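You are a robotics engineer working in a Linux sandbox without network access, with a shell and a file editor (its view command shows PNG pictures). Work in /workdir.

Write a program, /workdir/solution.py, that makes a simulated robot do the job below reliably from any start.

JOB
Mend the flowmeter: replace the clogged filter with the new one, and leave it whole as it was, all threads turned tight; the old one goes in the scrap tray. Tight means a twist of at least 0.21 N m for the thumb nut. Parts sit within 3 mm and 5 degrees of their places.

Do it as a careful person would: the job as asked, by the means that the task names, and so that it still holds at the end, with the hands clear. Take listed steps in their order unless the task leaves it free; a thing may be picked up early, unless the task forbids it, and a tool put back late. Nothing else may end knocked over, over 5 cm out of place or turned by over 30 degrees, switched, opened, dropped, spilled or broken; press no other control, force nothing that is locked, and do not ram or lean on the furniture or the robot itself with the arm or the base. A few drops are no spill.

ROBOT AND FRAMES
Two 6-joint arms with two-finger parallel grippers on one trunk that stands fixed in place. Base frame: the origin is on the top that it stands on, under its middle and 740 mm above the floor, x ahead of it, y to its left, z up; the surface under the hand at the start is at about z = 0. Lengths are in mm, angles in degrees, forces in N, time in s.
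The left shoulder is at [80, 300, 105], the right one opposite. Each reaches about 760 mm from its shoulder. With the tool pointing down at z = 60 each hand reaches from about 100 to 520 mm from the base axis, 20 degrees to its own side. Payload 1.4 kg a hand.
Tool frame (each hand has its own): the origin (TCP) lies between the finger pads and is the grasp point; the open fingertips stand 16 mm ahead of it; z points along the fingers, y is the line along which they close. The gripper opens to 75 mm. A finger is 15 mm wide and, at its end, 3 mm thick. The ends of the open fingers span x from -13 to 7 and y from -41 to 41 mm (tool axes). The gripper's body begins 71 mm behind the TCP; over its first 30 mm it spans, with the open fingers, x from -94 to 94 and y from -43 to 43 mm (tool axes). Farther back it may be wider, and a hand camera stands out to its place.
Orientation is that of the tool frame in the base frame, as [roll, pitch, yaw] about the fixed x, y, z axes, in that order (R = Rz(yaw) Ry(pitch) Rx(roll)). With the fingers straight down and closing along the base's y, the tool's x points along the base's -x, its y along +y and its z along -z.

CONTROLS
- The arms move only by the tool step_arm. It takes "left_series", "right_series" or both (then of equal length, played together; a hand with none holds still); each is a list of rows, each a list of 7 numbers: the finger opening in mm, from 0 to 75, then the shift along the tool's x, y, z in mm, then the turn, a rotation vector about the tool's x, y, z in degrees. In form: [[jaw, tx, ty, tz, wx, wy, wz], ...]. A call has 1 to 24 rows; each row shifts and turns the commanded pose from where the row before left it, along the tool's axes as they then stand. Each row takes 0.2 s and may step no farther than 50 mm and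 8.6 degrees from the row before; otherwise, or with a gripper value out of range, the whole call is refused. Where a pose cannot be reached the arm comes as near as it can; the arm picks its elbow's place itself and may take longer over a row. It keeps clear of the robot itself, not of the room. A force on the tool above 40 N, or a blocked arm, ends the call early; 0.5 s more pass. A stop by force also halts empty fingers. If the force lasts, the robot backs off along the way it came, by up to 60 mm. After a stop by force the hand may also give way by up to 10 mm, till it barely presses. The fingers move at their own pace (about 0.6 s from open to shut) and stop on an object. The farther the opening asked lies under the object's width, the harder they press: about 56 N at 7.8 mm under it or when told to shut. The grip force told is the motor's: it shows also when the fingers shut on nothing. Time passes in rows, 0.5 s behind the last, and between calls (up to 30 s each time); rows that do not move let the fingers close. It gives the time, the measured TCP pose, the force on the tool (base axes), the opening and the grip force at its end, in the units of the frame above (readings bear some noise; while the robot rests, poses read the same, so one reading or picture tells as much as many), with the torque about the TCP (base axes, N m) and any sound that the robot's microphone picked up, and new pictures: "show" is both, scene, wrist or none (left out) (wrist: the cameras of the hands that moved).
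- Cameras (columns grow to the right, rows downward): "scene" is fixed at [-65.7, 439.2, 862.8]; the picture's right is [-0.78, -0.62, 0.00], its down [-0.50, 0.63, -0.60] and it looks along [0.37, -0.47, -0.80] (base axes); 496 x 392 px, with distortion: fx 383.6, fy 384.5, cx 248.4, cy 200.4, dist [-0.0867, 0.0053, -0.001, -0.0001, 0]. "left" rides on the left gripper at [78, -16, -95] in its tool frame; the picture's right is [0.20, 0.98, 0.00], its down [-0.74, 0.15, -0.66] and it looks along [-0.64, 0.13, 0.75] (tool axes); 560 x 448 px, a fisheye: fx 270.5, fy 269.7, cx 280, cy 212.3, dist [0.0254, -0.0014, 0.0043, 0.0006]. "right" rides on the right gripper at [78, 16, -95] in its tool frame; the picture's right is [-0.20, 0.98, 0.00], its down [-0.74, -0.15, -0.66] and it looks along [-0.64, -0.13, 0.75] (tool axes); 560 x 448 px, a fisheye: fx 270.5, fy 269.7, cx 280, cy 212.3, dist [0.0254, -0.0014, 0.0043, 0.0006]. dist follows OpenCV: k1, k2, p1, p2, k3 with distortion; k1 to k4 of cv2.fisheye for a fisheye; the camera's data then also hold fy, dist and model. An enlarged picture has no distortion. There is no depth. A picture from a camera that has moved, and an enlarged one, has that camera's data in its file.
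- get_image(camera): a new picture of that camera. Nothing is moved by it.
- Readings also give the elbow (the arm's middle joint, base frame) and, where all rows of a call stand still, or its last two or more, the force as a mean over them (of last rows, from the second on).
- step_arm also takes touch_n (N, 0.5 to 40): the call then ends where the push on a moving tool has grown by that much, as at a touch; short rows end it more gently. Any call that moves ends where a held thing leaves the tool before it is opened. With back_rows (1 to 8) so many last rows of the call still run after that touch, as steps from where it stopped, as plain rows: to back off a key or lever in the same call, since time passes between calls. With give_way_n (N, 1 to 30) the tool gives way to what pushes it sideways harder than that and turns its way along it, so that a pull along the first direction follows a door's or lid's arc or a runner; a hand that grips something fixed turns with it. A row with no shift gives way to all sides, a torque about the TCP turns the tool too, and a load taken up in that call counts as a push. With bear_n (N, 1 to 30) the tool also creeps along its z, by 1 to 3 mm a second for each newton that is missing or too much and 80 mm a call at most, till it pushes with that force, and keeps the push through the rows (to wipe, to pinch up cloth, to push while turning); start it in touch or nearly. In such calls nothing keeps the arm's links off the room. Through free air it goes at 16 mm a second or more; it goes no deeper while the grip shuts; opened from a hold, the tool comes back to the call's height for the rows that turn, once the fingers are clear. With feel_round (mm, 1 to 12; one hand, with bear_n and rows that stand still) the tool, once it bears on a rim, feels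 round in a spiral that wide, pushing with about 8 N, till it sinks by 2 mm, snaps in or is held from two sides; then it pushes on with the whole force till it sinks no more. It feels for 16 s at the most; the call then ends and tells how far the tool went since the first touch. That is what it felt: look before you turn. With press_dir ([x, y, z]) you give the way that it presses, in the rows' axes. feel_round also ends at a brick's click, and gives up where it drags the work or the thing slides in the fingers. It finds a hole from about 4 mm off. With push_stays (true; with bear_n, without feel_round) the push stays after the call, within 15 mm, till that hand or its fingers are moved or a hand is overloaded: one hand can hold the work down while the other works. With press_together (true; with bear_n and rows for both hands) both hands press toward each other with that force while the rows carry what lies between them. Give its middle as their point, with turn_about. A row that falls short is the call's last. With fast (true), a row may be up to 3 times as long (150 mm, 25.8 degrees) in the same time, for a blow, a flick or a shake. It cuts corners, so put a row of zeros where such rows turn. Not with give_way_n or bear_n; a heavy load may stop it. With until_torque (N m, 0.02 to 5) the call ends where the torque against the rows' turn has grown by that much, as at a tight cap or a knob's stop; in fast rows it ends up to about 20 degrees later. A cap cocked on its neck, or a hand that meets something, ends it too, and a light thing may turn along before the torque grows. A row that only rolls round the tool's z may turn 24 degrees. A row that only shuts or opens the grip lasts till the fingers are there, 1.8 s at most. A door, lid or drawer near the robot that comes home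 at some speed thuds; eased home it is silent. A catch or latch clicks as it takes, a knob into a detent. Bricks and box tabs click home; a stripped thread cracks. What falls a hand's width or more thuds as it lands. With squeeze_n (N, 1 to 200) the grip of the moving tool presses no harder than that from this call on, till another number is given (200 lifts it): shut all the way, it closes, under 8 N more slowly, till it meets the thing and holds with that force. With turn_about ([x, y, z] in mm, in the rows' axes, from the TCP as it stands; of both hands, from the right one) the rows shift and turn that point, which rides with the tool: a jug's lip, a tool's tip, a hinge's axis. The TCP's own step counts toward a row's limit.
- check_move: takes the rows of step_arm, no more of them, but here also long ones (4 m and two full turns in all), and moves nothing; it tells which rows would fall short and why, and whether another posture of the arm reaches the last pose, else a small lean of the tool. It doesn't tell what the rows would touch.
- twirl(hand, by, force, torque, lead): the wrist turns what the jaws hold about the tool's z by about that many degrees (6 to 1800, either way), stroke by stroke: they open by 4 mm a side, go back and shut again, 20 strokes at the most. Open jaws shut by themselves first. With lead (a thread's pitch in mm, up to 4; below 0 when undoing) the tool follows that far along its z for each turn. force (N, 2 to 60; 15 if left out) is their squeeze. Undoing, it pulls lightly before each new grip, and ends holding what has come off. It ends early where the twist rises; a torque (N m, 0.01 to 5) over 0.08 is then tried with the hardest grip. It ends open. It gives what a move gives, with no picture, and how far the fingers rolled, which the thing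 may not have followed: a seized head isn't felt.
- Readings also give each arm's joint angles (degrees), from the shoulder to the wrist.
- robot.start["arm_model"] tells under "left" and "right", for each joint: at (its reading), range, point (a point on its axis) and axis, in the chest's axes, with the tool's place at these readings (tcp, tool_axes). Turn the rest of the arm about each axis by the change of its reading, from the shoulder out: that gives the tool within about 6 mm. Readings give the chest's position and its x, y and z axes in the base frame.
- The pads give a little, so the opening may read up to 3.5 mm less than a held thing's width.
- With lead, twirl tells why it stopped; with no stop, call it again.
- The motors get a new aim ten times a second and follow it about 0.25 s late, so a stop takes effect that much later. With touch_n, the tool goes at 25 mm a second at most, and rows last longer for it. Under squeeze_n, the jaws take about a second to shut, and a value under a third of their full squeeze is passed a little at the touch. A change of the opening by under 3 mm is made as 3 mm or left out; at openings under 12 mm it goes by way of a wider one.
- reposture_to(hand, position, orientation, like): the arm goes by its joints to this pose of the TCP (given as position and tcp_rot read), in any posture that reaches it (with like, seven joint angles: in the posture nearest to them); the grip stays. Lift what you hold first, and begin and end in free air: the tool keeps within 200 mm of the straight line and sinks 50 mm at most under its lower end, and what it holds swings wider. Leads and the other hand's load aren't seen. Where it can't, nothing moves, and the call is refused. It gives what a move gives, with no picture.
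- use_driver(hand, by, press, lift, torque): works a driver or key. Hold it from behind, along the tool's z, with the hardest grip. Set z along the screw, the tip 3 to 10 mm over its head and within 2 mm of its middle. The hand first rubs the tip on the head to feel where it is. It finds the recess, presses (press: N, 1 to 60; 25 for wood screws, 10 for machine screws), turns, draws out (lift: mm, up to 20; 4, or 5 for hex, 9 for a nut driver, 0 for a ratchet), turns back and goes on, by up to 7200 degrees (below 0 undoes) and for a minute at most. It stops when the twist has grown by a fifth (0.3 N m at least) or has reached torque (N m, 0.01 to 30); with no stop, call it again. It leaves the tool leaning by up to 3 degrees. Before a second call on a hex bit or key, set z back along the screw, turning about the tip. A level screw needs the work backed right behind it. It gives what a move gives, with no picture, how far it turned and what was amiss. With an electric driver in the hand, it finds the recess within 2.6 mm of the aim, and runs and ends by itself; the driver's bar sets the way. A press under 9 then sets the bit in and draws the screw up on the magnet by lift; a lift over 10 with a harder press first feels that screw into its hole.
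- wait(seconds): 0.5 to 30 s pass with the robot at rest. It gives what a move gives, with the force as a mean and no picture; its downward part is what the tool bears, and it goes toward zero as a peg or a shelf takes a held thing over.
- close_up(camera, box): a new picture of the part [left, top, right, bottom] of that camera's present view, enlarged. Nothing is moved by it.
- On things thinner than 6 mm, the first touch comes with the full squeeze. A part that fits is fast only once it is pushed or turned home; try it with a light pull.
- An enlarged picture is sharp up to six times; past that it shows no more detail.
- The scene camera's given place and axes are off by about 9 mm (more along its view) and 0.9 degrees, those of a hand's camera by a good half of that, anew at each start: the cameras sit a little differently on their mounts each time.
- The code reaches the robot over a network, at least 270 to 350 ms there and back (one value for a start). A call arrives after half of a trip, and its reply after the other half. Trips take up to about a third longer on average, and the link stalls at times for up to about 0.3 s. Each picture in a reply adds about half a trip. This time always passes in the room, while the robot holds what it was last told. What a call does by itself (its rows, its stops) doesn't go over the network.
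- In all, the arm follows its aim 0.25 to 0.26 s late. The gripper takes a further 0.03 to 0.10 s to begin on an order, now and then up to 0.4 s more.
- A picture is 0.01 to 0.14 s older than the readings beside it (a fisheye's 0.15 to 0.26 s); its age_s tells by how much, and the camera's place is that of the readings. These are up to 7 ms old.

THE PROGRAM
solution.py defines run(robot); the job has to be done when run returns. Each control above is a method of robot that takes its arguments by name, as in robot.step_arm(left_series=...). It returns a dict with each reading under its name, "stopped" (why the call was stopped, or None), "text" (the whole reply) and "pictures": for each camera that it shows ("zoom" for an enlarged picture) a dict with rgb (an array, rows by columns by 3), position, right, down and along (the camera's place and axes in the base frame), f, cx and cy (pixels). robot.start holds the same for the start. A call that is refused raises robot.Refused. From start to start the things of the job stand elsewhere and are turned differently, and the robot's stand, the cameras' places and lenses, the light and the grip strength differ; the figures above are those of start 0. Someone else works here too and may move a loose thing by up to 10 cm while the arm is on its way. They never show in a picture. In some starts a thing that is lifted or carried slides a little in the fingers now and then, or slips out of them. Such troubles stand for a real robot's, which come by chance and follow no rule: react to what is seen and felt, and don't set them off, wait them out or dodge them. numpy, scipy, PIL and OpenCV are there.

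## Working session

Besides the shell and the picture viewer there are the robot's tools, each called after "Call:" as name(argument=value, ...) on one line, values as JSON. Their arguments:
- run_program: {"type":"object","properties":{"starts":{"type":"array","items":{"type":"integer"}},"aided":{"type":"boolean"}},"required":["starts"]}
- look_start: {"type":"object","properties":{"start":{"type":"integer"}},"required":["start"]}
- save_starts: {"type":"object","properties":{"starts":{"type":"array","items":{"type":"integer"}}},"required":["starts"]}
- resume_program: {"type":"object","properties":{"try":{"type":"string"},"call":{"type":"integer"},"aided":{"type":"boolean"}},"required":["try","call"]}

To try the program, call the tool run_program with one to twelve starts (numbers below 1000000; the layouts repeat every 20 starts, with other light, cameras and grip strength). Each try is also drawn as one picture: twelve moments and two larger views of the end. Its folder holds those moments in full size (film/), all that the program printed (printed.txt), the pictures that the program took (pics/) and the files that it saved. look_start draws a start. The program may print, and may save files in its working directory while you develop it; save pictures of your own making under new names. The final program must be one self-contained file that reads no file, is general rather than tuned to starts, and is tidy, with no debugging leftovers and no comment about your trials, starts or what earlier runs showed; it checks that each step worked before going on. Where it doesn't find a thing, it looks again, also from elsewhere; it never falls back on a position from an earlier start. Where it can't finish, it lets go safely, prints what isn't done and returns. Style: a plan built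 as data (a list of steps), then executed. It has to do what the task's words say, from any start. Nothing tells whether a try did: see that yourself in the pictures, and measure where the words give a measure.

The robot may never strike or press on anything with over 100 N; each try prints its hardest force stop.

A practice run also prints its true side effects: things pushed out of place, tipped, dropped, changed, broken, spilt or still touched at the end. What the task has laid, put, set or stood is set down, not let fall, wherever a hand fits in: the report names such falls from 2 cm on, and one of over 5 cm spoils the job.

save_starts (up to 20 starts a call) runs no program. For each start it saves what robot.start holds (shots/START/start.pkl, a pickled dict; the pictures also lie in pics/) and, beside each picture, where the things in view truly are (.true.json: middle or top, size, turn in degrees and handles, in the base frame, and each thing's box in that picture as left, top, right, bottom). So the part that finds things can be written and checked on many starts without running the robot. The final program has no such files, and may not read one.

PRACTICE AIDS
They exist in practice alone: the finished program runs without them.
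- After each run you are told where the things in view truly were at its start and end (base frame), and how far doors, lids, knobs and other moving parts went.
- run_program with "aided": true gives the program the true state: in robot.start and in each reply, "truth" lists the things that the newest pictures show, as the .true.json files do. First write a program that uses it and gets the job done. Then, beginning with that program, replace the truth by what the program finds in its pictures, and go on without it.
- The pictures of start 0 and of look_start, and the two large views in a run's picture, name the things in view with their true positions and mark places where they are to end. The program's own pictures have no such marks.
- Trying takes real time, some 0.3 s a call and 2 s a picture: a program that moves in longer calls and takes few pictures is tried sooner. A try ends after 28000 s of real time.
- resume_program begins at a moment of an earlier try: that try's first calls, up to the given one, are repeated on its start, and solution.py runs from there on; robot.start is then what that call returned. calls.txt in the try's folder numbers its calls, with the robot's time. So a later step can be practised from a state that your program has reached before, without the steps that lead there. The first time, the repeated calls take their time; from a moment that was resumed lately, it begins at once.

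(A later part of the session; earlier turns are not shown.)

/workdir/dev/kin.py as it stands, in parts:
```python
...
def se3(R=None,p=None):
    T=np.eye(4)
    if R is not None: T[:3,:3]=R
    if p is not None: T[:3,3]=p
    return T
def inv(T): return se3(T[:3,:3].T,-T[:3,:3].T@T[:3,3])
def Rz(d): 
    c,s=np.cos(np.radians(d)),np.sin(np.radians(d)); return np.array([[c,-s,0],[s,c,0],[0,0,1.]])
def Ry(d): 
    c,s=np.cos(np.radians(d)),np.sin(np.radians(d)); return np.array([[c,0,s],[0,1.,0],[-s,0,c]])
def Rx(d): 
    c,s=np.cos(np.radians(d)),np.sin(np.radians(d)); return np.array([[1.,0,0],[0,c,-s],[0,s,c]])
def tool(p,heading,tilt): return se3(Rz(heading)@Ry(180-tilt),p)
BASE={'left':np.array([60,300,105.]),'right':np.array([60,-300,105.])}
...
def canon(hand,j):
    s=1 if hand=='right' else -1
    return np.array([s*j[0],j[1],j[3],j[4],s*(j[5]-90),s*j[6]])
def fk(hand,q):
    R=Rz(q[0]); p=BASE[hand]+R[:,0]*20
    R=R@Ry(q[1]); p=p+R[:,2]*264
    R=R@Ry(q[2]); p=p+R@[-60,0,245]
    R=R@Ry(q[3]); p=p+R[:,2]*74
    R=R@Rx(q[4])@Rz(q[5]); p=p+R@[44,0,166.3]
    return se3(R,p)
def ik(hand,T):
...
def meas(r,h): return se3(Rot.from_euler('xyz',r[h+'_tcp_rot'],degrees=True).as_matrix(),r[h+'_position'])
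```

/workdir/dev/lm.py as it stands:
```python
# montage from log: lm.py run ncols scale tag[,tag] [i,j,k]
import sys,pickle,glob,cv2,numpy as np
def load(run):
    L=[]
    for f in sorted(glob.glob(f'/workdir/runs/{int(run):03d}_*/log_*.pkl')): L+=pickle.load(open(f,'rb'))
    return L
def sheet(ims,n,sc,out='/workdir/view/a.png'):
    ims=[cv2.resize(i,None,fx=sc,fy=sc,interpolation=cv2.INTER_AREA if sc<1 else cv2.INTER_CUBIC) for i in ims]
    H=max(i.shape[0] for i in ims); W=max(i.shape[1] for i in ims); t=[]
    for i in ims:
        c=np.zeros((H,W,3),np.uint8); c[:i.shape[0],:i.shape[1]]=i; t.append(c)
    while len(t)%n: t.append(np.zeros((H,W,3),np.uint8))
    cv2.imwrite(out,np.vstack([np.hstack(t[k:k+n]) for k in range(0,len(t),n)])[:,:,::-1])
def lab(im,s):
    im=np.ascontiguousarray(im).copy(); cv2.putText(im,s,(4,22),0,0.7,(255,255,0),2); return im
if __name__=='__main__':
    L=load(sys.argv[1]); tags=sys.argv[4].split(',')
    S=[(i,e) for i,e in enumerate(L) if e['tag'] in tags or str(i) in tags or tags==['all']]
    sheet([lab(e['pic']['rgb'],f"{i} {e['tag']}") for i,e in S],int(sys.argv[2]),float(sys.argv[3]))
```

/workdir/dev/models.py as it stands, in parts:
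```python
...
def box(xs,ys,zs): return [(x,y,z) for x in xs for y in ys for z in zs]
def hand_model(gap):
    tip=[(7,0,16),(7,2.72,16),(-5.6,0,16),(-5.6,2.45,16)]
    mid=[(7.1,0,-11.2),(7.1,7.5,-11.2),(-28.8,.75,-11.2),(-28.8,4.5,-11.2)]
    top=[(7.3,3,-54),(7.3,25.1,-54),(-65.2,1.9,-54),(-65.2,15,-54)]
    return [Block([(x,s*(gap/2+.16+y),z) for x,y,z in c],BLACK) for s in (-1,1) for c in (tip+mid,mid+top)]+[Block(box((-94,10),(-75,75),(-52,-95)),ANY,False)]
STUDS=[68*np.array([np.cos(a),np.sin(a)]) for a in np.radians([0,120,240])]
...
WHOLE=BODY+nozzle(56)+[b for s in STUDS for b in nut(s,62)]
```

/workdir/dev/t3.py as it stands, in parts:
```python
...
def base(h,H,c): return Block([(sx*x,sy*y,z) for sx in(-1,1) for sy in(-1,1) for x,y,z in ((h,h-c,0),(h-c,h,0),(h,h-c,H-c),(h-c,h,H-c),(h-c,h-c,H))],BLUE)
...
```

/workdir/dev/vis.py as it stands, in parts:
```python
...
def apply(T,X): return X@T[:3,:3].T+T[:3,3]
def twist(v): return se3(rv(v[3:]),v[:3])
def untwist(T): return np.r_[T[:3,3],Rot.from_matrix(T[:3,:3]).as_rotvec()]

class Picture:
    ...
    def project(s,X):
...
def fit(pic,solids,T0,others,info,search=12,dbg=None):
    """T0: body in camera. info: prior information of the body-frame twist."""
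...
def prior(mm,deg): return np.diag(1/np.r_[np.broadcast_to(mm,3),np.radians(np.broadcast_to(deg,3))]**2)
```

```bash
cd /workdir; sed -i "s|for f in sorted(glob.glob(f'/workdir/runs/{int(run):03d}_\*/log_\*.pkl'))|r,_,st=str(run).partition('_')\n    for f in sorted(glob.glob(f'/workdir/runs/{int(r):03d}_start{st or \"*\"}/log_*.pkl'))|" dev/lm.py; cat > dev/t5.py <<'E'
import sys,json; sys.path.insert(0,'dev')
from dbg import *; from lm import *; from models import *
import vis
np.set_printoptions(precision=2,suppress=True,linewidth=170)
out={}
for st in (0,7,5):
  for h in ('left','right'):
    L=[e for e in load(f'6_{st}') if e['hand']==h]
    Ts=[]
    for e in L[:2]:
        pic=Picture(e['pic']); T0=inv(pic.pose)@e['T']; S=hand_model(e['gap'])
        r=fit(pic,S,T0,[],prior(6,3),search=45); T=T0@se3(None,(inv(T0)@r['T'])[:3,3]); r=fit(pic,S,T,[],prior(6,.3),search=12); r=fit(pic,S,r['T'],[],prior(6,.3),search=4); Ts.append(r['T']); print(inv(r['T'])[:3,3],round(r['share'],2),end=' ')
    TC=Ts[0]; D=[]; sh=[]; zz=[]
    for i,e in enumerate(L):
        if e['tag']!='v': continue
        pic=Picture(e['pic']); M=se3(None,e['c']); T0=TC@inv(e['T'])@M; hand=[(hand_model(75),TC)]
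        r=fit(pic,WHOLE,T0,hand,prior(15,4),36)
        if r: r=fit(pic,WHOLE,r['T'],hand,prior(15,4),12)
        if r: r=fit(pic,WHOLE,r['T'],hand,prior(15,4),4)
        if not r: continue
        sh.append(round(float(r['share']),2))
        if r['share']>.7: D.append(dict(T=e['T'],true=M@inv(r['T'])@TC,H=r['H'],Tcm=r['T'],c=e['c'],prev=L[i-1]['T']))
        if i+1<len(L) and L[i+1]['tag']=='z':
            r2=fit(Picture(L[i+1]['pic']),WHOLE,r['T'],hand,prior(15,4),6); zz.append(untwist(r2['T']@inv(r['T']))*[1,1,1,57.3,57.3,57.3])
    print(st,h,sh); print('  zoom-vs-fish',np.median(zz,0),np.std(zz,0))
    out[st,h]=(TC,D)
pickle.dump(out,open('dev/cal.pkl','wb'))
E
time python3 dev/t5.py
```

```text
[ 77.02  -9.19 -96.84] 0.97 [ 77.25  -9.24 -97.15] 0.95 0 left [0.78, 0.89, 0.87, 0.78, 0.82, 0.92, 0.68, 0.96, 0.96, 0.85, 0.9, 0.92, 0.81, 0.85, 0.94, 0.75, 0.94, 0.88, 0.8, 0.86, 0.91, 0.8, 0.84, 0.95, 0.86, 0.8, 0.82, 0.77, 0.84, 0.92]
  zoom-vs-fish [ 0.35  0.34 -0.14 -0.01 -0.   -0.01] [0.28 0.25 0.29 0.06 0.08 0.06]
[ 75.21  14.22 -85.3 ] 0.85 [ 75.21  14.31 -85.45] 0.78 0 right [0.81, 0.89, 0.87, 0.85, 0.79, 0.77, 0.89, 0.87, 0.85, 0.8, 0.96, 0.88, 0.72, 0.91]
  zoom-vs-fish [ 0.24  0.13 -0.09 -0.03  0.04  0.03] [0.13 0.12 0.12 0.04 0.03 0.02]
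[ 79.54 -15.25 -92.67] 0.97 [ 79.73 -15.4  -92.85] 0.96 7 left [0.68, 0.81, 0.79, 0.76, 0.75, 0.89, 0.74, 0.94, 0.94, 0.81, 0.86, 0.94, 0.67, 0.83, 0.93, 0.74, 0.93, 0.8, 0.8, 0.86, 0.85, 0.77, 0.82, 0.92, 0.71, 0.77, 0.76, 0.74, 0.76, 0.89]
  zoom-vs-fish [ 0.09  0.23 -0.18 -0.04  0.07  0.02] [0.29 0.07 0.15 0.01 0.05 0.06]
[ 74.19  13.15 -87.85] 0.93 [ 74.37  13.06 -88.07] 0.94 7 right [0.72, 0.88, 0.76, 0.81, 0.84, 0.78, 0.78, 0.9, 0.91, 0.82, 0.91, 0.86, 0.65, 0.95]
  zoom-vs-fish [ 0.15  0.08 -0.27 -0.09  0.06  0.02] [0.13 0.18 0.17 0.04 0.03 0.03]
[ 84.49 -17.66 -93.7 ] 0.89 [ 84.53 -17.84 -93.72] 0.89 5 left [0.76, 0.92, 0.82, 0.72, 0.78, 0.86, 0.63, 0.91, 0.95, 0.85, 0.88, 0.88, 0.72, 0.89, 0.88, 0.81, 0.81, 0.83, 0.81, 0.9, 0.91, 0.81, 0.88, 0.81, 0.72, 0.87, 0.83, 0.84, 0.82, 0.8]
  zoom-vs-fish [-0.15  0.04 -0.38 -0.06  0.1   0.01] [0.29 0.27 0.16 0.08 0.09 0.05]
[  77.68   11.08 -101.38] 0.79 [  77.71   10.89 -101.66] 0.66 5 right [0.81, 0.91, 0.83, 0.77, 0.78, 0.86, 0.75, 0.78, 0.87, 0.84, 0.86, 0.88, 0.73, 0.82]
  zoom-vs-fish [ 0.28  0.32 -0.16 -0.02  0.04 -0.05] [0.18 0.4  0.18 0.09 0.01 0.03]
real	0m27.923s
user	0m42.311s
sys	0m0.248s
```

```bash
cd /workdir; sed -i 's/^CO=0.0/CO=-0.5/' dev/vis.py; python3 dev/t5.py | grep zoom; cat > dev/t6.py <<'E'
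import sys,pickle; sys.path.insert(0,'dev')
from vis import *
from scipy.optimize import least_squares
np.set_printoptions(precision=2,suppress=True,linewidth=190)
out=pickle.load(open('dev/cal.pkl','rb'))
def grav(h,q):
    # gravity torque proxies
    def U(q):
        R=Rz(q[0]); p=np.zeros(3); u=0
        R=R@Ry(q[1]); u+=1.2*(p+R[:,2]*132)[2]; p=p+R[:,2]*264
        R=R@Ry(q[2]); u+=1.0*(p+R@[-50,0,125])[2]; p=p+R@[-60,0,245]
        R=R@Ry(q[3]); u+=.5*(p+R[:,2]*50)[2]; p=p+R[:,2]*74
        R=R@Rx(q[4])@Rz(q[5]); u+=.8*(p+R@[5,0,70])[2]
        return u*9.81e-3
    return np.array([-(U(q+np.eye(6)[k]*.01)-U(q))/np.radians(.01) for k in range(6)])
groups={'joint':(6,2.),'tool':(6,[3,3,3,2,2,2]),'base':(6,[4,4,4,2,2,2]),'grav':(4,.3),'back':(6,.3),'gain':(6,.02),'meter':(3,[.5,.5,.5])}
def model(h,d,P):
    q=d['q']+P.get('joint',0)
    if 'grav' in P: q=q+np.r_[0,P['grav'],0]*d['g']
    if 'back' in P: q=q+P['back']*d['s']
    if 'gain' in P: q=q+P['gain']*(d['q']-[0,20,75,75,0,0])
    T=fk(h,q)@inv(fk(h,d['q']))@d['T']
    tw=lambda v:twist(np.r_[v[:3],np.radians(v[3:])])
    if 'tool' in P: T=T@tw(P['tool'])
    if 'base' in P: B=se3(None,BASE[h]); T=B@tw(P['base'])@inv(B)@T
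    return T
for (st,h),(TC,D) in out.items():
    for d in D: d['q']=ik(h,d['T']); d['g']=grav(h,d['q']); d['s']=np.tanh((d['q']-ik(h,d['prev']))/1.)
    if h=='right': continue
    print('==',st,h,len(D))
    for use in ((),('joint',),('joint','tool'),('joint','base'),('joint','tool','base'),('joint','tool','base','grav'),('joint','tool','base','grav','gain'),('joint','tool','base','grav','back')):
        def unpack(x):
            P={};i=0
            for k in use: n,s=groups[k]; P[k]=x[i:i+n]*np.array(s); i+=n
            return P
        def err(x):
            P=unpack(x); return np.array([untwist(inv(d['true'])@model(h,d,P))*[1,1,1,57.3,57.3,57.3] for d in D])
        n=sum(groups[k][0] for k in use)
        x=least_squares(lambda x:np.r_[(err(x)/[.4,.4,.4,.15,.15,.15]).ravel(),x],np.zeros(n),loss='soft_l1').x if n else []
        print(use,np.sqrt((err(x)**2).mean(0)))
        if len(use)>=4 or len(use)==1: print('      ',unpack(x))
E
python3 dev/t6.py | sed 's/array//g'
```

```text
  zoom-vs-fish [ 0.46  0.42 -0.24  0.04 -0.06 -0.  ] [0.27 0.27 0.33 0.07 0.07 0.06]
  zoom-vs-fish [ 0.27  0.19 -0.1   0.03 -0.01  0.02] [0.11 0.12 0.14 0.04 0.03 0.02]
  zoom-vs-fish [ 0.04  0.22 -0.28 -0.    0.03  0.01] [0.16 0.09 0.2  0.01 0.02 0.05]
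  zoom-vs-fish [ 0.17  0.14 -0.3  -0.03  0.01  0.01] [0.11 0.19 0.19 0.04 0.02 0.03]
  zoom-vs-fish [-0.13  0.08 -0.42 -0.01  0.04  0.02] [0.37 0.33 0.23 0.09 0.11 0.05]
  zoom-vs-fish [ 0.3   0.38 -0.26  0.04 -0.04 -0.06] [0.13 0.38 0.2  0.09 0.02 0.03]
== 0 left 29
() [ 8.65 14.73  4.79  2.49  3.03  1.63]
('joint',) [2.   2.48 2.5  0.61 0.34 0.21]
       {'joint': ([-2.41, -2.74,  2.55, -3.52,  0.43, -3.46])}
('joint', 'tool') [1.47 2.01 2.16 0.28 0.13 0.2 ]
('joint', 'base') [0.53 0.58 0.46 0.12 0.12 0.14]
('joint', 'tool', 'base') [0.42 0.33 0.31 0.11 0.11 0.14]
('joint', 'tool', 'base', 'grav') [0.42 0.33 0.3  0.11 0.1  0.14]
       {'joint': ([-0.02,  0.25, -1.03, -3.23,  1.55, -0.76]), 'tool': ([-1.9 , -0.35, -1.31, -0.17,  0.09, -0.62]), 'base': ([-18.12,   4.3 ,  -3.16,   0.31,  -0.6 ,  -0.02]), 'grav': ([0.03, 0.  , 0.1 , 0.25])}
('joint', 'tool', 'base', 'grav', 'gain') [0.4  0.34 0.3  0.11 0.09 0.14]
       {'joint': ([-0.09,  0.46, -1.28, -3.18,  1.52, -0.75]), 'tool': ([-1.96, -0.34, -0.58, -0.15, -0.02, -0.61]), 'base': ([-18.56,   4.61,  -2.36,   0.28,  -0.61,  -0.09]), 'grav': ([0.02, 0.03, 0.17, 0.01]), 'gain': ([-0.  ,  0.  ,  0.  ,  0.  , -0.01,  0.  ])}
('joint', 'tool', 'base', 'grav', 'back') [0.32 0.37 0.3  0.1  0.1  0.14]
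       {'joint': ([ 0.01,  0.41, -1.25, -3.25,  1.56, -0.71]), 'tool': ([-1.63, -0.26, -1.27, -0.15,  0.05, -0.61]), 'base': ([-18.66,   4.36,  -2.79,   0.29,  -0.6 ,   0.01]), 'grav': ([0.03, 0.03, 0.11, 0.23]), 'back': ([-0.07, -0.01,  0.02,  0.02, -0.06, -0.03])}
== 7 left 28
() [2.06 1.51 1.25 0.3  0.46 0.35]
('joint',) [0.89 0.77 0.97 0.24 0.21 0.14]
       {'joint': ([-0.1 ,  0.07,  0.16, -0.13,  0.48,  0.24])}
('joint', 'tool') [0.6  0.59 1.09 0.12 0.1  0.14]
('joint', 'base') [0.49 0.61 0.49 0.11 0.11 0.12]
('joint', 'tool', 'base') [0.46 0.47 0.43 0.11 0.1  0.12]
('joint', 'tool', 'base', 'grav') [0.44 0.46 0.42 0.11 0.11 0.12]
       {'joint': ([ 0.14, -0.28,  0.03, -0.32,  1.57,  0.24]), 'tool': ([-1.06,  0.43, -1.26, -0.16, -0.06,  0.09]), 'base': ([ 1.18,  1.  , -1.13,  0.58, -0.77,  0.14]), 'grav': ([0.04, 0.11, 0.06, 0.04])}
('joint', 'tool', 'base', 'grav', 'gain') [0.43 0.45 0.43 0.09 0.09 0.12]
       {'joint': ([-0.05,  0.57,  0.22, -0.4 ,  1.56,  0.23]), 'tool': ([-0.7 ,  0.5 , -1.3 , -0.2 ,  0.05,  0.06]), 'base': ([ 0.78,  1.64, -1.09,  0.31, -1.  , -0.05]), 'grav': ([-0.02,  0.03,  0.1 , -0.01]), 'gain': ([-0.01,  0.  , -0.  , -0.01, -0.  , -0.  ])}
('joint', 'tool', 'base', 'grav', 'back') [0.44 0.47 0.4  0.11 0.1  0.12]
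       {'joint': ([ 0.13, -0.02, -0.2 , -0.35,  1.58,  0.23]), 'tool': ([-0.96,  0.41, -1.09, -0.18, -0.02,  0.09]), 'base': ([ 1.23,  1.17, -1.05,  0.46, -0.89,  0.13]), 'grav': ([0.02, 0.16, 0.06, 0.05]), 'back': ([-0.02,  0.02, -0.02, -0.02, -0.01, -0.01])}
== 5 left 29
() [2.51 2.06 1.66 1.95 1.83 0.57]
('joint',) [1.07 0.91 0.83 0.41 0.21 0.12]
       {'joint': ([-1.86, -0.62,  0.14, -0.7 , -2.61, -2.22])}
('joint', 'tool') [0.97 0.76 0.79 0.13 0.09 0.11]
('joint', 'base') [0.55 0.4  0.46 0.12 0.14 0.14]
('joint', 'tool', 'base') [0.36 0.25 0.46 0.1  0.09 0.13]
('joint', 'tool', 'base', 'grav') [0.35 0.24 0.43 0.1  0.09 0.12]
       {'joint': ([-0.31, -0.28,  0.22, -1.23, -2.18, -0.53]), 'tool': ([-1.67, -0.05, -2.86, -0.19,  0.14, -0.51]), 'base': ([-3.63, -2.58, -2.07, -0.19, -0.54, -0.31]), 'grav': ([0.04, 0.07, 0.12, 0.16])}
('joint', 'tool', 'base', 'grav', 'gain') [0.35 0.24 0.42 0.09 0.09 0.12]
       {'joint': ([-0.34,  0.11, -0.1 , -1.17, -2.17, -0.54]), 'tool': ([-1.72, -0.07, -2.11, -0.19,  0.06, -0.51]), 'base': ([-3.76, -2.44, -1.5 , -0.2 , -0.56, -0.34]), 'grav': ([-0.01,  0.12,  0.16,  0.01]), 'gain': ([-0.  ,  0.01, -0.  ,  0.  , -0.01,  0.  ])}
('joint', 'tool', 'base', 'grav', 'back') [0.34 0.25 0.43 0.09 0.09 0.12]
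       {'joint': ([-0.3 , -0.11,  0.06, -1.22, -2.18, -0.52]), 'tool': ([-1.57, -0.01, -2.34, -0.19,  0.13, -0.52]), 'base': ([-3.94, -2.48, -1.7 , -0.25, -0.58, -0.3 ]), 'grav': ([0.03, 0.09, 0.14, 0.15]), 'back': ([-0.07,  0.02,  0.  , -0.  , -0.05, -0.03])}
```

```bash
cd /workdir
cat > dev/hand.py <<'E'
import pickle,time
from models import *
np.set_printoptions(precision=1,suppress=True,linewidth=200)
LOG=[]; T00=time.time()
def save(): pickle.dump(LOG,open('log_a.pkl','wb'))
def deg(v): return v*[1,1,1,57.3,57.3,57.3]
class Hand:
    def __init__(s,robot,side,meter):
        s.robot=robot; s.side=side; s.r=robot.start; s.jaw=75.
        s.anchor=inv(meter)@se3(None,BASE[side])
        s.theta=np.zeros(21); s.theta[[6,8]]=-1.5
        s.P=np.diag(np.r_[np.radians([1,1,1.2,3,3,2]),1.2,1,1.5,np.radians([.3,.3,.6]),18,18,8,np.radians([.8,.8,2.5]),np.radians([.3,.3,.3])]**2)
        s.mount=None; s.held=[]
    @property
    def read(s): return meas(s.r,s.side)
    @property
    def gap(s): return s.r[s.side+'_finger_gap']
    def model(s,q,theta=None):
        t=s.theta if theta is None else theta
        sag=np.r_[0,t[18:]*np.sin(np.radians(np.cumsum(q[1:4]))),0,0]
        return s.anchor@twist(t[12:18])@se3(None,-BASE[s.side])@fk(s.side,q+np.degrees(t[:6]+sag))@twist(t[6:12])
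    @property
    def q(s):
        q=ik(s.side,s.read); return canon(s.side,s.r[s.side+'_joint angles']) if q is None else q
    @property
    def pose(s): return s.model(s.q)
    def joints(s,T):
        G=se3(None,BASE[s.side])@inv(s.anchor@twist(s.theta[12:18]))@T@inv(twist(s.theta[6:12])); q=ik(s.side,G)
        if q is None: return None
        return q-np.degrees(s.theta[:6]+np.r_[0,s.theta[18:]*np.sin(np.radians(np.cumsum(q[1:4]-np.degrees(s.theta[1:4])))),0,0])
    def margin(s,T):
        q=s.joints(T)
        return -99 if q is None else min((q-LO).min(),(HI-q).min(),(q[2]-25)/2)
    @property
    def foot(s): return (s.anchor@twist(s.theta[12:18]))[:3,3]
    def azim(s,p): d=np.array(p)-s.foot; return np.degrees(np.arctan2(d[1],d[0]))
    def easy(s,p,rel=0,t0=0):
        for t in range(t0,60):
            T=tool(p,s.azim(p)+rel,t)
            if s.margin(T)>3: return T
    def rows(s,Q,jaws=None):
        out=[]; P=fk(s.side,s.q)
        for i,q in enumerate(Q):
            N=fk(s.side,q); D=untwist(inv(P)@N); P=N
            out.append([float(v) for v in (s.jaw if jaws is None else jaws[i],*D[:3],*np.degrees(D[3:]))])
        return out
    def send(s,rows,**kw):
        for k in range(0,len(rows),24):
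            s.r=s.robot.step_arm(**{s.side+'_series':rows[k:k+24]},**kw)
            if s.r['stopped']: print('STOP',s.r['stopped']); break
    def go(s,T,step=35,**kw):
        a=s.q; b=s.joints(T); assert s.margin(T)>-1,(b,T)
        for n in range(1,200):
            R=np.array(s.rows([a+(b-a)*k/n for k in range(1,n+1)]))
            if np.linalg.norm(R[:,1:4],axis=1).max()<step and np.linalg.norm(R[:,4:],axis=1).max()<8.4: break
        s.send(R.tolist(),**kw)
    def line(s,T,step=20,**kw):
        A=s.pose; w=Rot.from_matrix(T[:3,:3]@A[:3,:3].T).as_rotvec()
        n=int(max(np.linalg.norm(T[:3,3]-A[:3,3])/step,np.degrees(np.linalg.norm(w))/8)+1)
        s.send(s.rows([s.joints(se3(rv(w*k/n)@A[:3,:3],A[:3,3]+(T[:3,3]-A[:3,3])*k/n)) for k in range(1,n+1)]),**kw)
    def settle(s,T,tol=.7,n=4):
        E=[]
        for k in range(n+1):
            e=s.pose[:3,3]-T[:3,3]; E.append(round(float(np.linalg.norm(e)),1))
            if np.linalg.norm(e)<tol or k==n: break
            s.line(T)
        print('settle',E)
    def grip(s,jaw,**kw):
        s.jaw=jaw; s.send([[jaw,0,0,0,0,0,0]],**kw)
    def snap(s,tag='',box=None,cam=None):
        cam=cam or s.side
        r=s.robot.get_image(camera=cam) if box is None else s.robot.close_up(camera=cam,box=[int(b) for b in box])
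        p=list(r['pictures'].values())[0]; s.truth=r.get('truth')
        LOG.append(dict(tag=tag,pic=p,cam=cam,hand=s.side,T=s.read,gap=s.gap,truth=s.truth,pose=s.pose,mount=s.mount))
        return Picture(p)
    def zoom(s,X,half,tag='z'):
        m=s.lens.project(apply(s.mount@inv(s.pose),np.array(X,float)))
        return s.snap(tag,[max(m[0]-half,0),max(m[1]-half,0),min(m[0]+half,560),min(m[1]+half,448)])
    def calibrate_mount(s):
        s.lens=Picture(s.robot.start['pictures'][s.side])
        pic=s.snap('gz',[130,110,430,370]); T0=inv(pic.pose)@s.read; S=hand_model(s.gap)
        r=fit(pic,S,T0,[],prior(6,3),search=45); T=T0@se3(None,(inv(T0)@r['T'])[:3,3]); r=fit(pic,S,T,[],prior(6,.3),search=12); r=fit(pic,S,r['T'],[],prior(6,.3),search=4)
        s.mount=r['T']; print('mount',inv(s.mount)[:3,3],round(r['share'],2))
    def slope(s,q,theta):
        T=s.model(q,theta)
        return np.stack([untwist(s.model(q,theta+d)@inv(T))*-1/1e-5 for d in np.eye(21)*1e-5],1)
    def look(s,solids,tag='v',extra=[]):
        pic=s.snap(tag); q=s.q; G=s.slope(q,s.theta); T0=s.mount@inv(s.model(q))
        C=G@s.P@G.T+np.linalg.inv(prior(1,.3)); others=[(hand_model(s.gap),s.mount)]+[(m,s.mount@T) for m,T in s.held]+[(m,T0@T) for m,T in extra]
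        search=np.clip(2.5*np.sqrt(np.trace(C[:3,:3])/3)*270/np.linalg.norm(T0[:3,3]),6,40)
        r=fit(pic,solids,T0,others,np.linalg.inv(C*2),search)
        if r and search>12: r=fit(pic,solids,r['T'],others,np.linalg.inv(C*2),8)
        if not r or r['share']<.55: print('look failed',r and r['share']); return None
        info=np.linalg.inv(np.linalg.inv(r['H']/4+prior(100,30))+np.linalg.inv(prior(.15,.05)))
        s.P[6:12,6:12]+=np.linalg.inv(prior(.2,.04)); Pi=np.linalg.inv(s.P); th=s.theta.copy()
        for _ in range(3):
            G=s.slope(q,th); e=untwist(s.model(q,th)@inv(s.mount)@r['T']); H=G.T@info@G+Pi
            th=th+np.linalg.solve(H,G.T@info@e-Pi@(th-s.theta))
        old=s.pose; s.theta=th; s.P=np.linalg.inv(H)
        print('look share %.2f n %d search %.0f'%(r['share'],r['count'],search),deg(untwist(inv(old)@s.pose)))
        return r
    def show(s,tag=''):
        r=s.r;h=s.side; T=s.pose
        print(tag,r['time_s'],'rt%.0f'%(time.time()-T00),T[:3,3],'F',r[h+'_wrist_force'],r[h+'_torque'],'gap',r[h+'_finger_gap'],r[h+'_grasp_force'],r['stopped'])
def thing(tr,name): return [t for t in tr if t['name']==name]
def setup(robot,side='left'):
    c=np.array(thing(robot.start['truth'],'inlet nozzle')[0]['centre'])-[17,0,93]
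    A=Hand(robot,side,se3(None,c)); A.c=c
    A.line(se3(None,[0,0,30])@A.pose); A.go(A.easy(np.array([300,BASE[side][1]*1.3,190])-c)); A.calibrate_mount()
    for rel,d,z in ((0,70,190),(60,60,180),(-60,60,180),(0,30,165)):
        az=A.azim([0,0,0])+rel; A.go(A.easy(-Rz(az)[:,0]*d+[0,0,z],rel)); A.look(WHOLE)
    return A
E
cat > solution.py <<'E'
import sys; sys.path.insert(0,'/workdir/dev')
from hand import *
def tr(A,name='thumb nut'): print('  ',[(np.array(t['centre'])-A.c,t['yaw'],t['tilt']) for t in thing(A.truth,name)])
def run(robot):
  try:
    A=setup(robot)
    p=np.r_[STUDS[1],80]; az=A.azim(p)
    A.jaw=42; A.go(tool(p+[0,0,65],az,0)); A.look(WHOLE)
    A.line(tool(p+[0,0,25],az,0)); A.look(WHOLE); A.settle(tool(p+[0,0,25],az,0))
    A.line(tool(p,az,0)); A.look(WHOLE); A.settle(tool(p,az,0)); A.zoom(p-[0,0,8],60); A.show('around')
    for k in range(7):
        A.r=robot.twirl(hand='left',by=-360,force=15,lead=-1.5); A.show('twirl'); print([l for l in A.r['text'].split('\n') if not l.startswith(('right','left_','chest','time'))])
        A.zoom(p-[0,0,8],60); tr(A)
        if A.gap<30: break
  finally: save()
E
```

```text
(no output)
```

Call:
run_program(starts=[5], aided=true)

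```text
start 5: the program ran to its end; ended at 35 s after 28 calls; force stops 3, the hardest at 49 N; side effects: none; picture: runs/007_start5/film.png
truly, at the start (base frame, mm): new filter middle [320.0, 380.0, 14.0], turned -163.0 degrees; flow straightener middle [260.0, 150.0, 91.0], turned -90.0 degrees; inlet nozzle middle [277.0, 150.0, 93.0], turned -90.0 degrees; thumb nut middle [328.0, 150.0, 70.0], turned -90.0 degrees; thumb nut middle [226.0, 209.0, 70.0], turned -90.0 degrees; thumb nut middle [226.0, 91.0, 70.0], turned -90.0 degrees; scrap top [168.0, -100.0, 4.0], turned -113.0 degrees; notebook middle [540.0, -380.0, 7.0], turned -104.0 degrees; leaflet middle [536.0, 126.0, 133.0], turned -92.0 degrees; calculator middle [590.0, -190.0, 10.0], turned -84.0 degrees; scrap tray middle [168.0, -100.0, 20.0], turned -113.0 degrees; carton middle [580.0, 620.0, 40.0], turned -85.0 degrees
truly, at the end (base frame, mm): new filter middle [320.0, 380.0, 14.0], turned -163.0 degrees; flow straightener middle [260.0, 150.0, 91.0], turned -90.0 degrees; inlet nozzle middle [277.0, 150.0, 93.0], turned -90.0 degrees; thumb nut middle [328.0, 150.0, 70.0], turned -90.0 degrees; thumb nut middle [226.0, 209.0, 70.0], turned -90.0 degrees; thumb nut middle [226.0, 91.0, 70.0], turned -90.0 degrees; scrap top [168.0, -100.0, 4.0], turned -113.0 degrees; notebook middle [540.0, -380.0, 7.0], turned -104.0 degrees; calculator middle [590.0, -190.0, 10.0], turned -84.0 degrees; scrap tray middle [168.0, -100.0, 20.0], turned -113.0 degrees; leaflet middle [536.0, 126.0, 133.0], turned -92.0 degrees
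mount [ 84.4 -17.8 -93.7] 0.89
look share 0.84 n 199 search 40 [-0.8 -0.6  0.7 -2.2 -1.3 -0.6]
look share 0.86 n 215 search 6 [ 0.7  0.1  0.1 -0.1 -0.1  0.1]
look share 0.82 n 210 search 6 [-0.6 -0.4 -0.3 -0.1  0.   0.1]
look share 0.89 n 233 search 6 [-0.2  0.1  0.2  0.1 -0.  -0.1]
look share 0.88 n 203 search 6 [ 0.1 -0.6 -0.1 -0.   0.   0.1]
look share 0.82 n 185 search 6 [ 0.2 -0.2 -0.1 -0.  -0.   0. ]
settle [8.7, 8.2, 7.7, 6.6, 5.3]
STOP stopped in row 2 (left hand): the force on the tool passed its limit at 49 N (the readings are from after the stop); the commanded pose is now the measured one
look share 0.80 n 168 search 6 [-2.   0.7 -0.1 -0.1 -0.1 -0.1]
STOP stopped in row 2 (left hand): the force on the tool passed its limit at 49 N (the readings are from after the stop); the commanded pose is now the measured one
STOP stopped in row 2 (left hand): the force on the tool passed its limit at 44 N (the readings are from after the stop); the commanded pose is now the measured one
settle [34.8, 25.0, 33.4, 23.9, 31.7]
around 30.0 rt52 [-49.   63.1 107.7] F [1.4, 0.4, 1.8] [-0.05, 0.09, -0.02] gap 41.9 0.1 stopped in row 2 (left hand): the force on the tool passed its limit at 44 N (the readings are from after the stop); the commanded pose is now the measured one
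twirl 34.9 rt59 [-42.4  61.8 101.8] F [0.2, -0.3, 0.1] [0.01, 0.04, -0.02] gap 0.0 0.0 the jaws are shut, and hold nothing
['stops so far: 3, the hardest at 49 N', 'fingers rolled: 0.0', 'strokes: 0', 'stopped: the jaws are shut, and hold nothing']
   [(array([68.,  0., 70.]), -90.0, 0), (array([-34.,  59.,  70.]), -90.0, 0), (array([-34., -59.,  70.]), -90.0, 0)]
```

```bash
cd /workdir; python3 dev/lm.py 7 3 0.8 5,6,7,8; python3 - <<'E'
import sys; sys.path.insert(0,'dev')
from lm import *; from kin import *
np.set_printoptions(precision=1,suppress=True)
for e in load(7): print(e['tag'],e['pose'][:3,3],ik('left',e['T']))
E
ls runs/007_start5/film; cat runs/007_start5/calls.txt | tail -18 | cut -c1-200
```

```text
gz [ 42.  239.3 189.3] [20.3  2.7 86.7 85.  -0.  -0.2]
v [-56.6  41.9 190.4] [-37.  -17.  103.4  84.5   0.    0.1]
v [-55.4 -23.4 179.4] [-46.1  -8.4  99.   84.9  -6.9 -56.9]
v [  6.4  58.8 179.6] [-25.1  -8.   98.7  84.7  10.8  57.4]
v [-24.4  18.4 166.3] [-35.   -1.7  97.   84.9   2.8   2.2]
v [-34.2  57.3 145.1] [-27.5  -7.2 107.1  81.7   2.2   0.8]
v [-37.2  61.5 112.4] [-26.7  -8.2 115.4  74.5   2.3   1.3]
v [-46.1  63.9 113.1] [-26.4  -8.5 115.9  76.1   3.5   2.1]
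z [-49.   63.1 107.7] [-26.5 -10.4 118.5  74.3   4.3   2.5]
z [-42.4  61.8 101.8] [-26.7  -9.7 119.1  72.1   3.4   1.9]
00_0s.png
01_6s.png
02_6s.png
03_12s.png
04_19s.png
05_19s.png
06_24s.png
07_24s.png
08_30s.png
09_35s.png
10_35s.png
11_35s.png
11 15.1 s get_image
12 16.6 s step_arm
13 16.9 s get_image
14 18.5 s step_arm
15 18.8 s get_image
16 20.1 s step_arm
17 21.1 s step_arm
18 22.1 s step_arm
19 23.1 s step_arm
20 24.4 s step_arm
21 24.7 s get_image
22 26.1 s step_arm
23 27.4 s step_arm
24 28.6 s step_arm
25 30.0 s step_arm
26 30.3 s close_up
27 34.9 s twirl
28 35.2 s close_up
```

View /workdir/runs/007_start5/film.png

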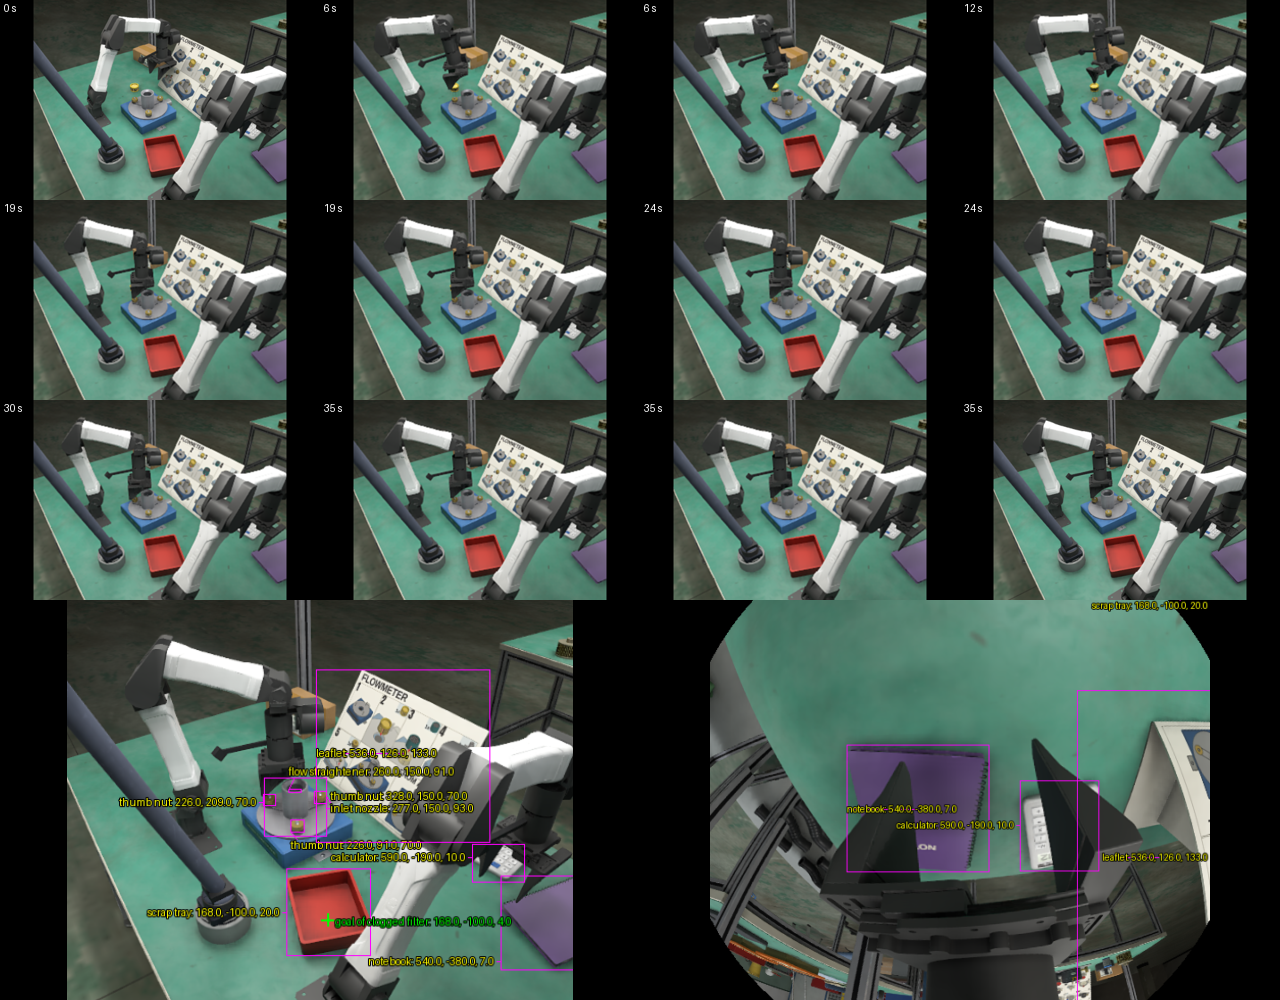

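```bash
cd /workdir
cat > dev/t7.py <<'E'
import sys; sys.path.insert(0,'dev')
from models import *
np.set_printoptions(precision=0,suppress=True,linewidth=220)
def hand_points(gap):
    tip=np.array([(7,0,16),(7,2.72,16),(-5.6,2.45,16),(-5.6,0,16)])
    mid=np.array([(7.1,0,-11.2),(7.1,7.5,-11.2),(-28.8,6.5,-11.2),(-28.8,.75,-11.2)])
    top=np.array([(7.3,3,-54),(7.3,25.1,-54),(-65.2,22,-54),(-65.2,1.9,-54)])
    cap=np.array([(9,0,-71),(9,25.1,-71),(-90,25,-71),(-90,0,-71)])
    P=[]
    for a,b in ((tip,mid),(mid,top),(top,cap)):
        for t in np.linspace(0,1,24):
            r=a+(b-a)*t
            for k in range(4):
                P.append(np.linspace(r[k],r[(k+1)%4],int(np.linalg.norm(r[k]-r[(k+1)%4])/3)+2))
    P=np.vstack(P)+[0,gap/2,0]; P=np.vstack([P,P*[1,-1,1]])
    g=lambda xs,ys,zs:np.array(box(*[np.linspace(a,b,int(abs(b-a)/5)+2) for a,b in(xs,ys,zs)]))
    return np.vstack([P,g((-94,10),(-43,43),(-71,-72)),g((62,94),(-32,2),(-80,-110)),g((10,70),(-20,6),(-90,-100)),g((-8,10),(-25,25),(-57,-71))])
def clear(P,at,r,z1):
    d=np.hypot(*(P[:,:2]-at).T)-r; h=P[:,2]-z1
    return np.where((d>0)&(h>0),np.hypot(d,h),np.maximum(d,h)).min()
def gp(tilt,z=68):
    # tool pose with tip centre on the axis at height z
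    T=tool([0,0,0],0,tilt); T[:3,3]=[0,0,z]-T[:3,:3]@[1.5,0,16]; return T
if __name__=='__main__':
  ph=np.arange(0,181,10); print('       ',ph)
  for gap in (27,34):
    P=hand_points(gap)
    for tilt in (-20,-10,0,10,15,20,25,30,35,40,50,60):
        Q=apply(gp(tilt),P); print(gap,'%3d '%tilt,np.array([min(clear(Q,Rz(-a)[:2,0]*68,29,130),clear(Q,Rz(a)[:2,0]*68,29,130)) for a in ph]))
E
python3 dev/t7.py
```

```text
        [  0  10  20  30  40  50  60  70  80  90 100 110 120 130 140 150 160 170 180]
27 -20  [-14. -26. -28. -25. -18. -11.  -6.  -1.   2.   7.  13.  19.  22.  24.  25.  28.  30.  33.  35.]
27 -10  [-14. -20. -22. -22. -16.  -9.  -4.  -1.   2.   4.   7.  11.  17.  23.  25.  27.  30.  33.  35.]
27   0  [ -7. -11. -13. -14. -12.  -7.  -2.   1.   3.   4.   3.   4.   8.  12.  18.  24.  29.  31.  32.]
27  10  [ 1. -3. -5. -7. -7. -5. -0.  3.  5.  4.  2.  0.  0.  2.  7. 13. 16. 18. 18.]
27  15  [ 6.  2.  0. -3. -4. -2.  1.  4.  5.  5.  2. -1. -3. -2.  1.  7. 10. 11. 11.]
27  20  [12.  9.  6.  2. -0. -0.  3.  5.  6.  5.  3. -2. -5. -5. -3.  1.  4.  5.  5.]
27  25  [18. 15. 12.  8.  4.  3.  5.  7.  8.  6.  3. -2. -6. -8. -7. -3. -0. -1. -1.]
27  30  [ 24.  21.  18.  13.  10.   8.   7.   8.   9.   7.   4.  -1.  -7. -11. -11.  -7.  -4.  -3.  -3.]
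27  35  [ 29.  27.  23.  19.  15.  12.  10.  10.  10.   8.   4.  -1.  -7. -13. -14. -12.  -9.  -7.  -7.]
27  40  [ 35.  32.  29.  25.  20.  17.  14.  12.  12.   9.   5.  -0.  -7. -14. -18. -16. -13. -12. -12.]
27  50  [ 36.  33.  31.  28.  26.  24.  22.  18.  15.  12.   8.   1.  -6. -14. -22. -24. -22. -22. -22.]
27  60  [ 37.  34.  32.  29.  27.  25.  24.  23.  20.  15.  11.   4.  -4. -12. -22. -28. -28. -28. -27.]
34 -20  [-11. -22. -28. -27. -20. -14.  -8.  -4.  -1.   4.  10.  17.  20.  21.  24.  27.  30.  33.  36.]
34 -10  [-10. -19. -22. -23. -18. -12.  -7.  -3.  -1.   1.   4.   9.  15.  21.  23.  26.  30.  33.  36.]
34   0  [ -6. -11. -13. -16. -14.  -9.  -5.  -1.   0.   1.   0.   2.   6.  11.  18.  24.  29.  31.  32.]
34  10  [ 2. -2. -5. -7. -9. -7. -3. -0.  1.  1. -1. -2. -2.  1.  6. 13. 16. 18. 18.]
34  15  [ 8.  3.  0. -4. -5. -5. -2.  1.  2.  2. -1. -3. -5. -3.  1.  7. 10. 11. 11.]
34  20  [14.  9.  6.  2. -1. -2. -0.  2.  3.  2. -0. -4. -7. -7. -3.  1.  4.  5.  5.]
34  25  [19. 15. 12.  7.  3.  1.  2.  4.  4.  3. -0. -4. -8. -9. -8. -3. -0. -1. -1.]
34  30  [ 25.  21.  18.  13.   8.   6.   4.   5.   6.   4.   1.  -4.  -9. -12. -11.  -7.  -4.  -3.  -3.]
34  35  [ 30.  27.  23.  19.  14.  10.   8.   7.   7.   5.   1.  -3.  -9. -15. -15. -12.  -9.  -7.  -7.]
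34  40  [ 36.  32.  29.  24.  19.  15.  11.   9.   8.   6.   2.  -3.  -9. -16. -19. -16. -13. -12. -12.]
34  50  [ 37.  34.  30.  27.  24.  22.  20.  15.  12.   9.   4.  -2.  -8. -16. -25. -24. -22. -22. -22.]
34  60  [ 38.  35.  31.  28.  25.  23.  21.  20.  17.  12.   7.   1.  -7. -15. -25. -29. -28. -28. -27.]
```

```bash
cd /workdir
python3 - <<'E'
s=open('dev/hand.py').read()
s=s.replace("s.mount=None; s.held=[]","s.mount=None; s.held=[]; s.cmd=se3(Ry(180),s.read[:3,3]+[0,0,6]); s.bias=np.zeros(6); s.learn(1); s.trace=[]; s.quiet=False")
a=s.index("    def rows("); b=s.index("    def grip(")
s=s[:a]+'''    def learn(s,g): s.bias=s.bias+g*(ik(s.side,s.cmd)-s.q-s.bias)
    @property
    def aimq(s): return ik(s.side,s.cmd)-s.bias
    @property
    def aim(s): return s.model(s.aimq)
    def rows(s,Q,jaws=None):
        out=[]; P=s.cmd
        for i,q in enumerate(Q):
            N=P if q is None else fk(s.side,q+s.bias); D=untwist(inv(P)@N); P=N
            out.append([round(float(v),4) for v in (s.jaw if jaws is None else jaws[i],*D[:3],*np.degrees(D[3:]))])
        return out
    def send(s,rows,**kw):
        for k in range(0,len(rows),24):
            old=ik(s.side,s.cmd)
            s.r=s.robot.step_arm(**{s.side+'_series':rows[k:k+24]},**kw)
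            for r in rows[k:k+24]: s.cmd=s.cmd@twist(np.r_[r[1:4],np.radians(r[4:])])
            if s.r['stopped']:
                print('STOP',s.r['stopped']); s.cmd=s.read; break
            s.trace.append((old,ik(s.side,s.cmd),s.q,s.jaw))
    def go(s,T,step=35,g=.5,**kw):
        a=s.aimq; b=s.joints(T); assert s.margin(T)>-1,(b,T)
        for n in range(1,200):
            R=np.array(s.rows([a+(b-a)*k/n for k in range(1,n+1)]))
            if np.linalg.norm(R[:,1:4],axis=1).max()<step and np.linalg.norm(R[:,4:],axis=1).max()<8.4: break
        s.send(R.tolist(),**kw); s.learn(g)
    def line(s,T,step=20,g=.5,**kw):
        A=s.aim; w=Rot.from_matrix(T[:3,:3]@A[:3,:3].T).as_rotvec()
        n=int(max(np.linalg.norm(T[:3,3]-A[:3,3])/step,np.degrees(np.linalg.norm(w))/8)+1)
        s.send(s.rows([s.joints(se3(rv(w*k/n)@A[:3,:3],A[:3,3]+(T[:3,3]-A[:3,3])*k/n)) for k in range(1,n+1)]),**kw); s.learn(g)
    def settle(s,T,tol=.7,n=4):
        E=[]
        for k in range(n+1):
            e=s.pose[:3,3]-T[:3,3]; E.append(round(float(np.linalg.norm(e)),1))
            if np.linalg.norm(e)<tol or k==n: break
            s.line(T,g=.7)
        print('settle',E)
'''+s[b:]
s=s.replace("        print('look share","        if not s.quiet: print('look share")
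s+='''
def gp(at,z,heading,tilt):
    T=tool([0,0,0],heading,tilt); T[:3,3]=np.r_[at,z]-T[:3,:3]@[1.5,0,16]; return T
def extra(r): return [l for l in r['text'].split('\\n') if not l.startswith(('right','left_','left j','chest','time'))]
'''
open('dev/hand.py','w').write(s)
E
cat > solution.py <<'E'
import sys; sys.path.insert(0,'/workdir/dev')
from hand import *
def nutz(A,at):
    t=min(thing(A.truth,'thumb nut'),key=lambda t:np.linalg.norm((np.array(t['centre'])-A.c)[:2]-at)); return np.array(t['centre'])-A.c,t['yaw'],t['tilt']
def run(robot):
  try:
    A=setup(robot); A.quiet=True
    at=STUDS[1]; h0,h1=-60-45,-60+75; tilt=35; z=68.5
    A.jaw=38; A.go(gp(at,z+65,-45,tilt)); A.look(WHOLE); A.go(gp(at,z+25,h0,tilt)); A.look(WHOLE); A.settle(gp(at,z+25,h0,tilt))
    A.line(gp(at,z,h0,tilt)); A.look(WHOLE); A.settle(gp(at,z,h0,tilt)); A.zoom(np.r_[at,72],60); A.show('around')
    for k in range(9):
        A.grip(24); A.show('grip')
        if k==0:
            for h in (4,8,12,16): A.line(gp(at,z,h0+h,tilt),g=0); A.show('  t')
        A.send(A.rows([A.joints(gp(at,z,h,tilt)) for h in np.linspace(h0+16*(k==0),h1,16)[1:]])); A.show('turned'); A.zoom(np.r_[at,72],60)
        n=nutz(A,at); print(n,extra(A.r)); z=n[0][2]-1.5
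        A.grip(36); A.send(A.rows([A.joints(gp(at,z,h,tilt)) for h in np.linspace(h1,h0,16)[1:]])); A.learn(.3)
        if z>80: break
  finally: save(); pickle.dump(A.trace,open('trace.pkl','wb'))
E
```

```text
(no output)
```

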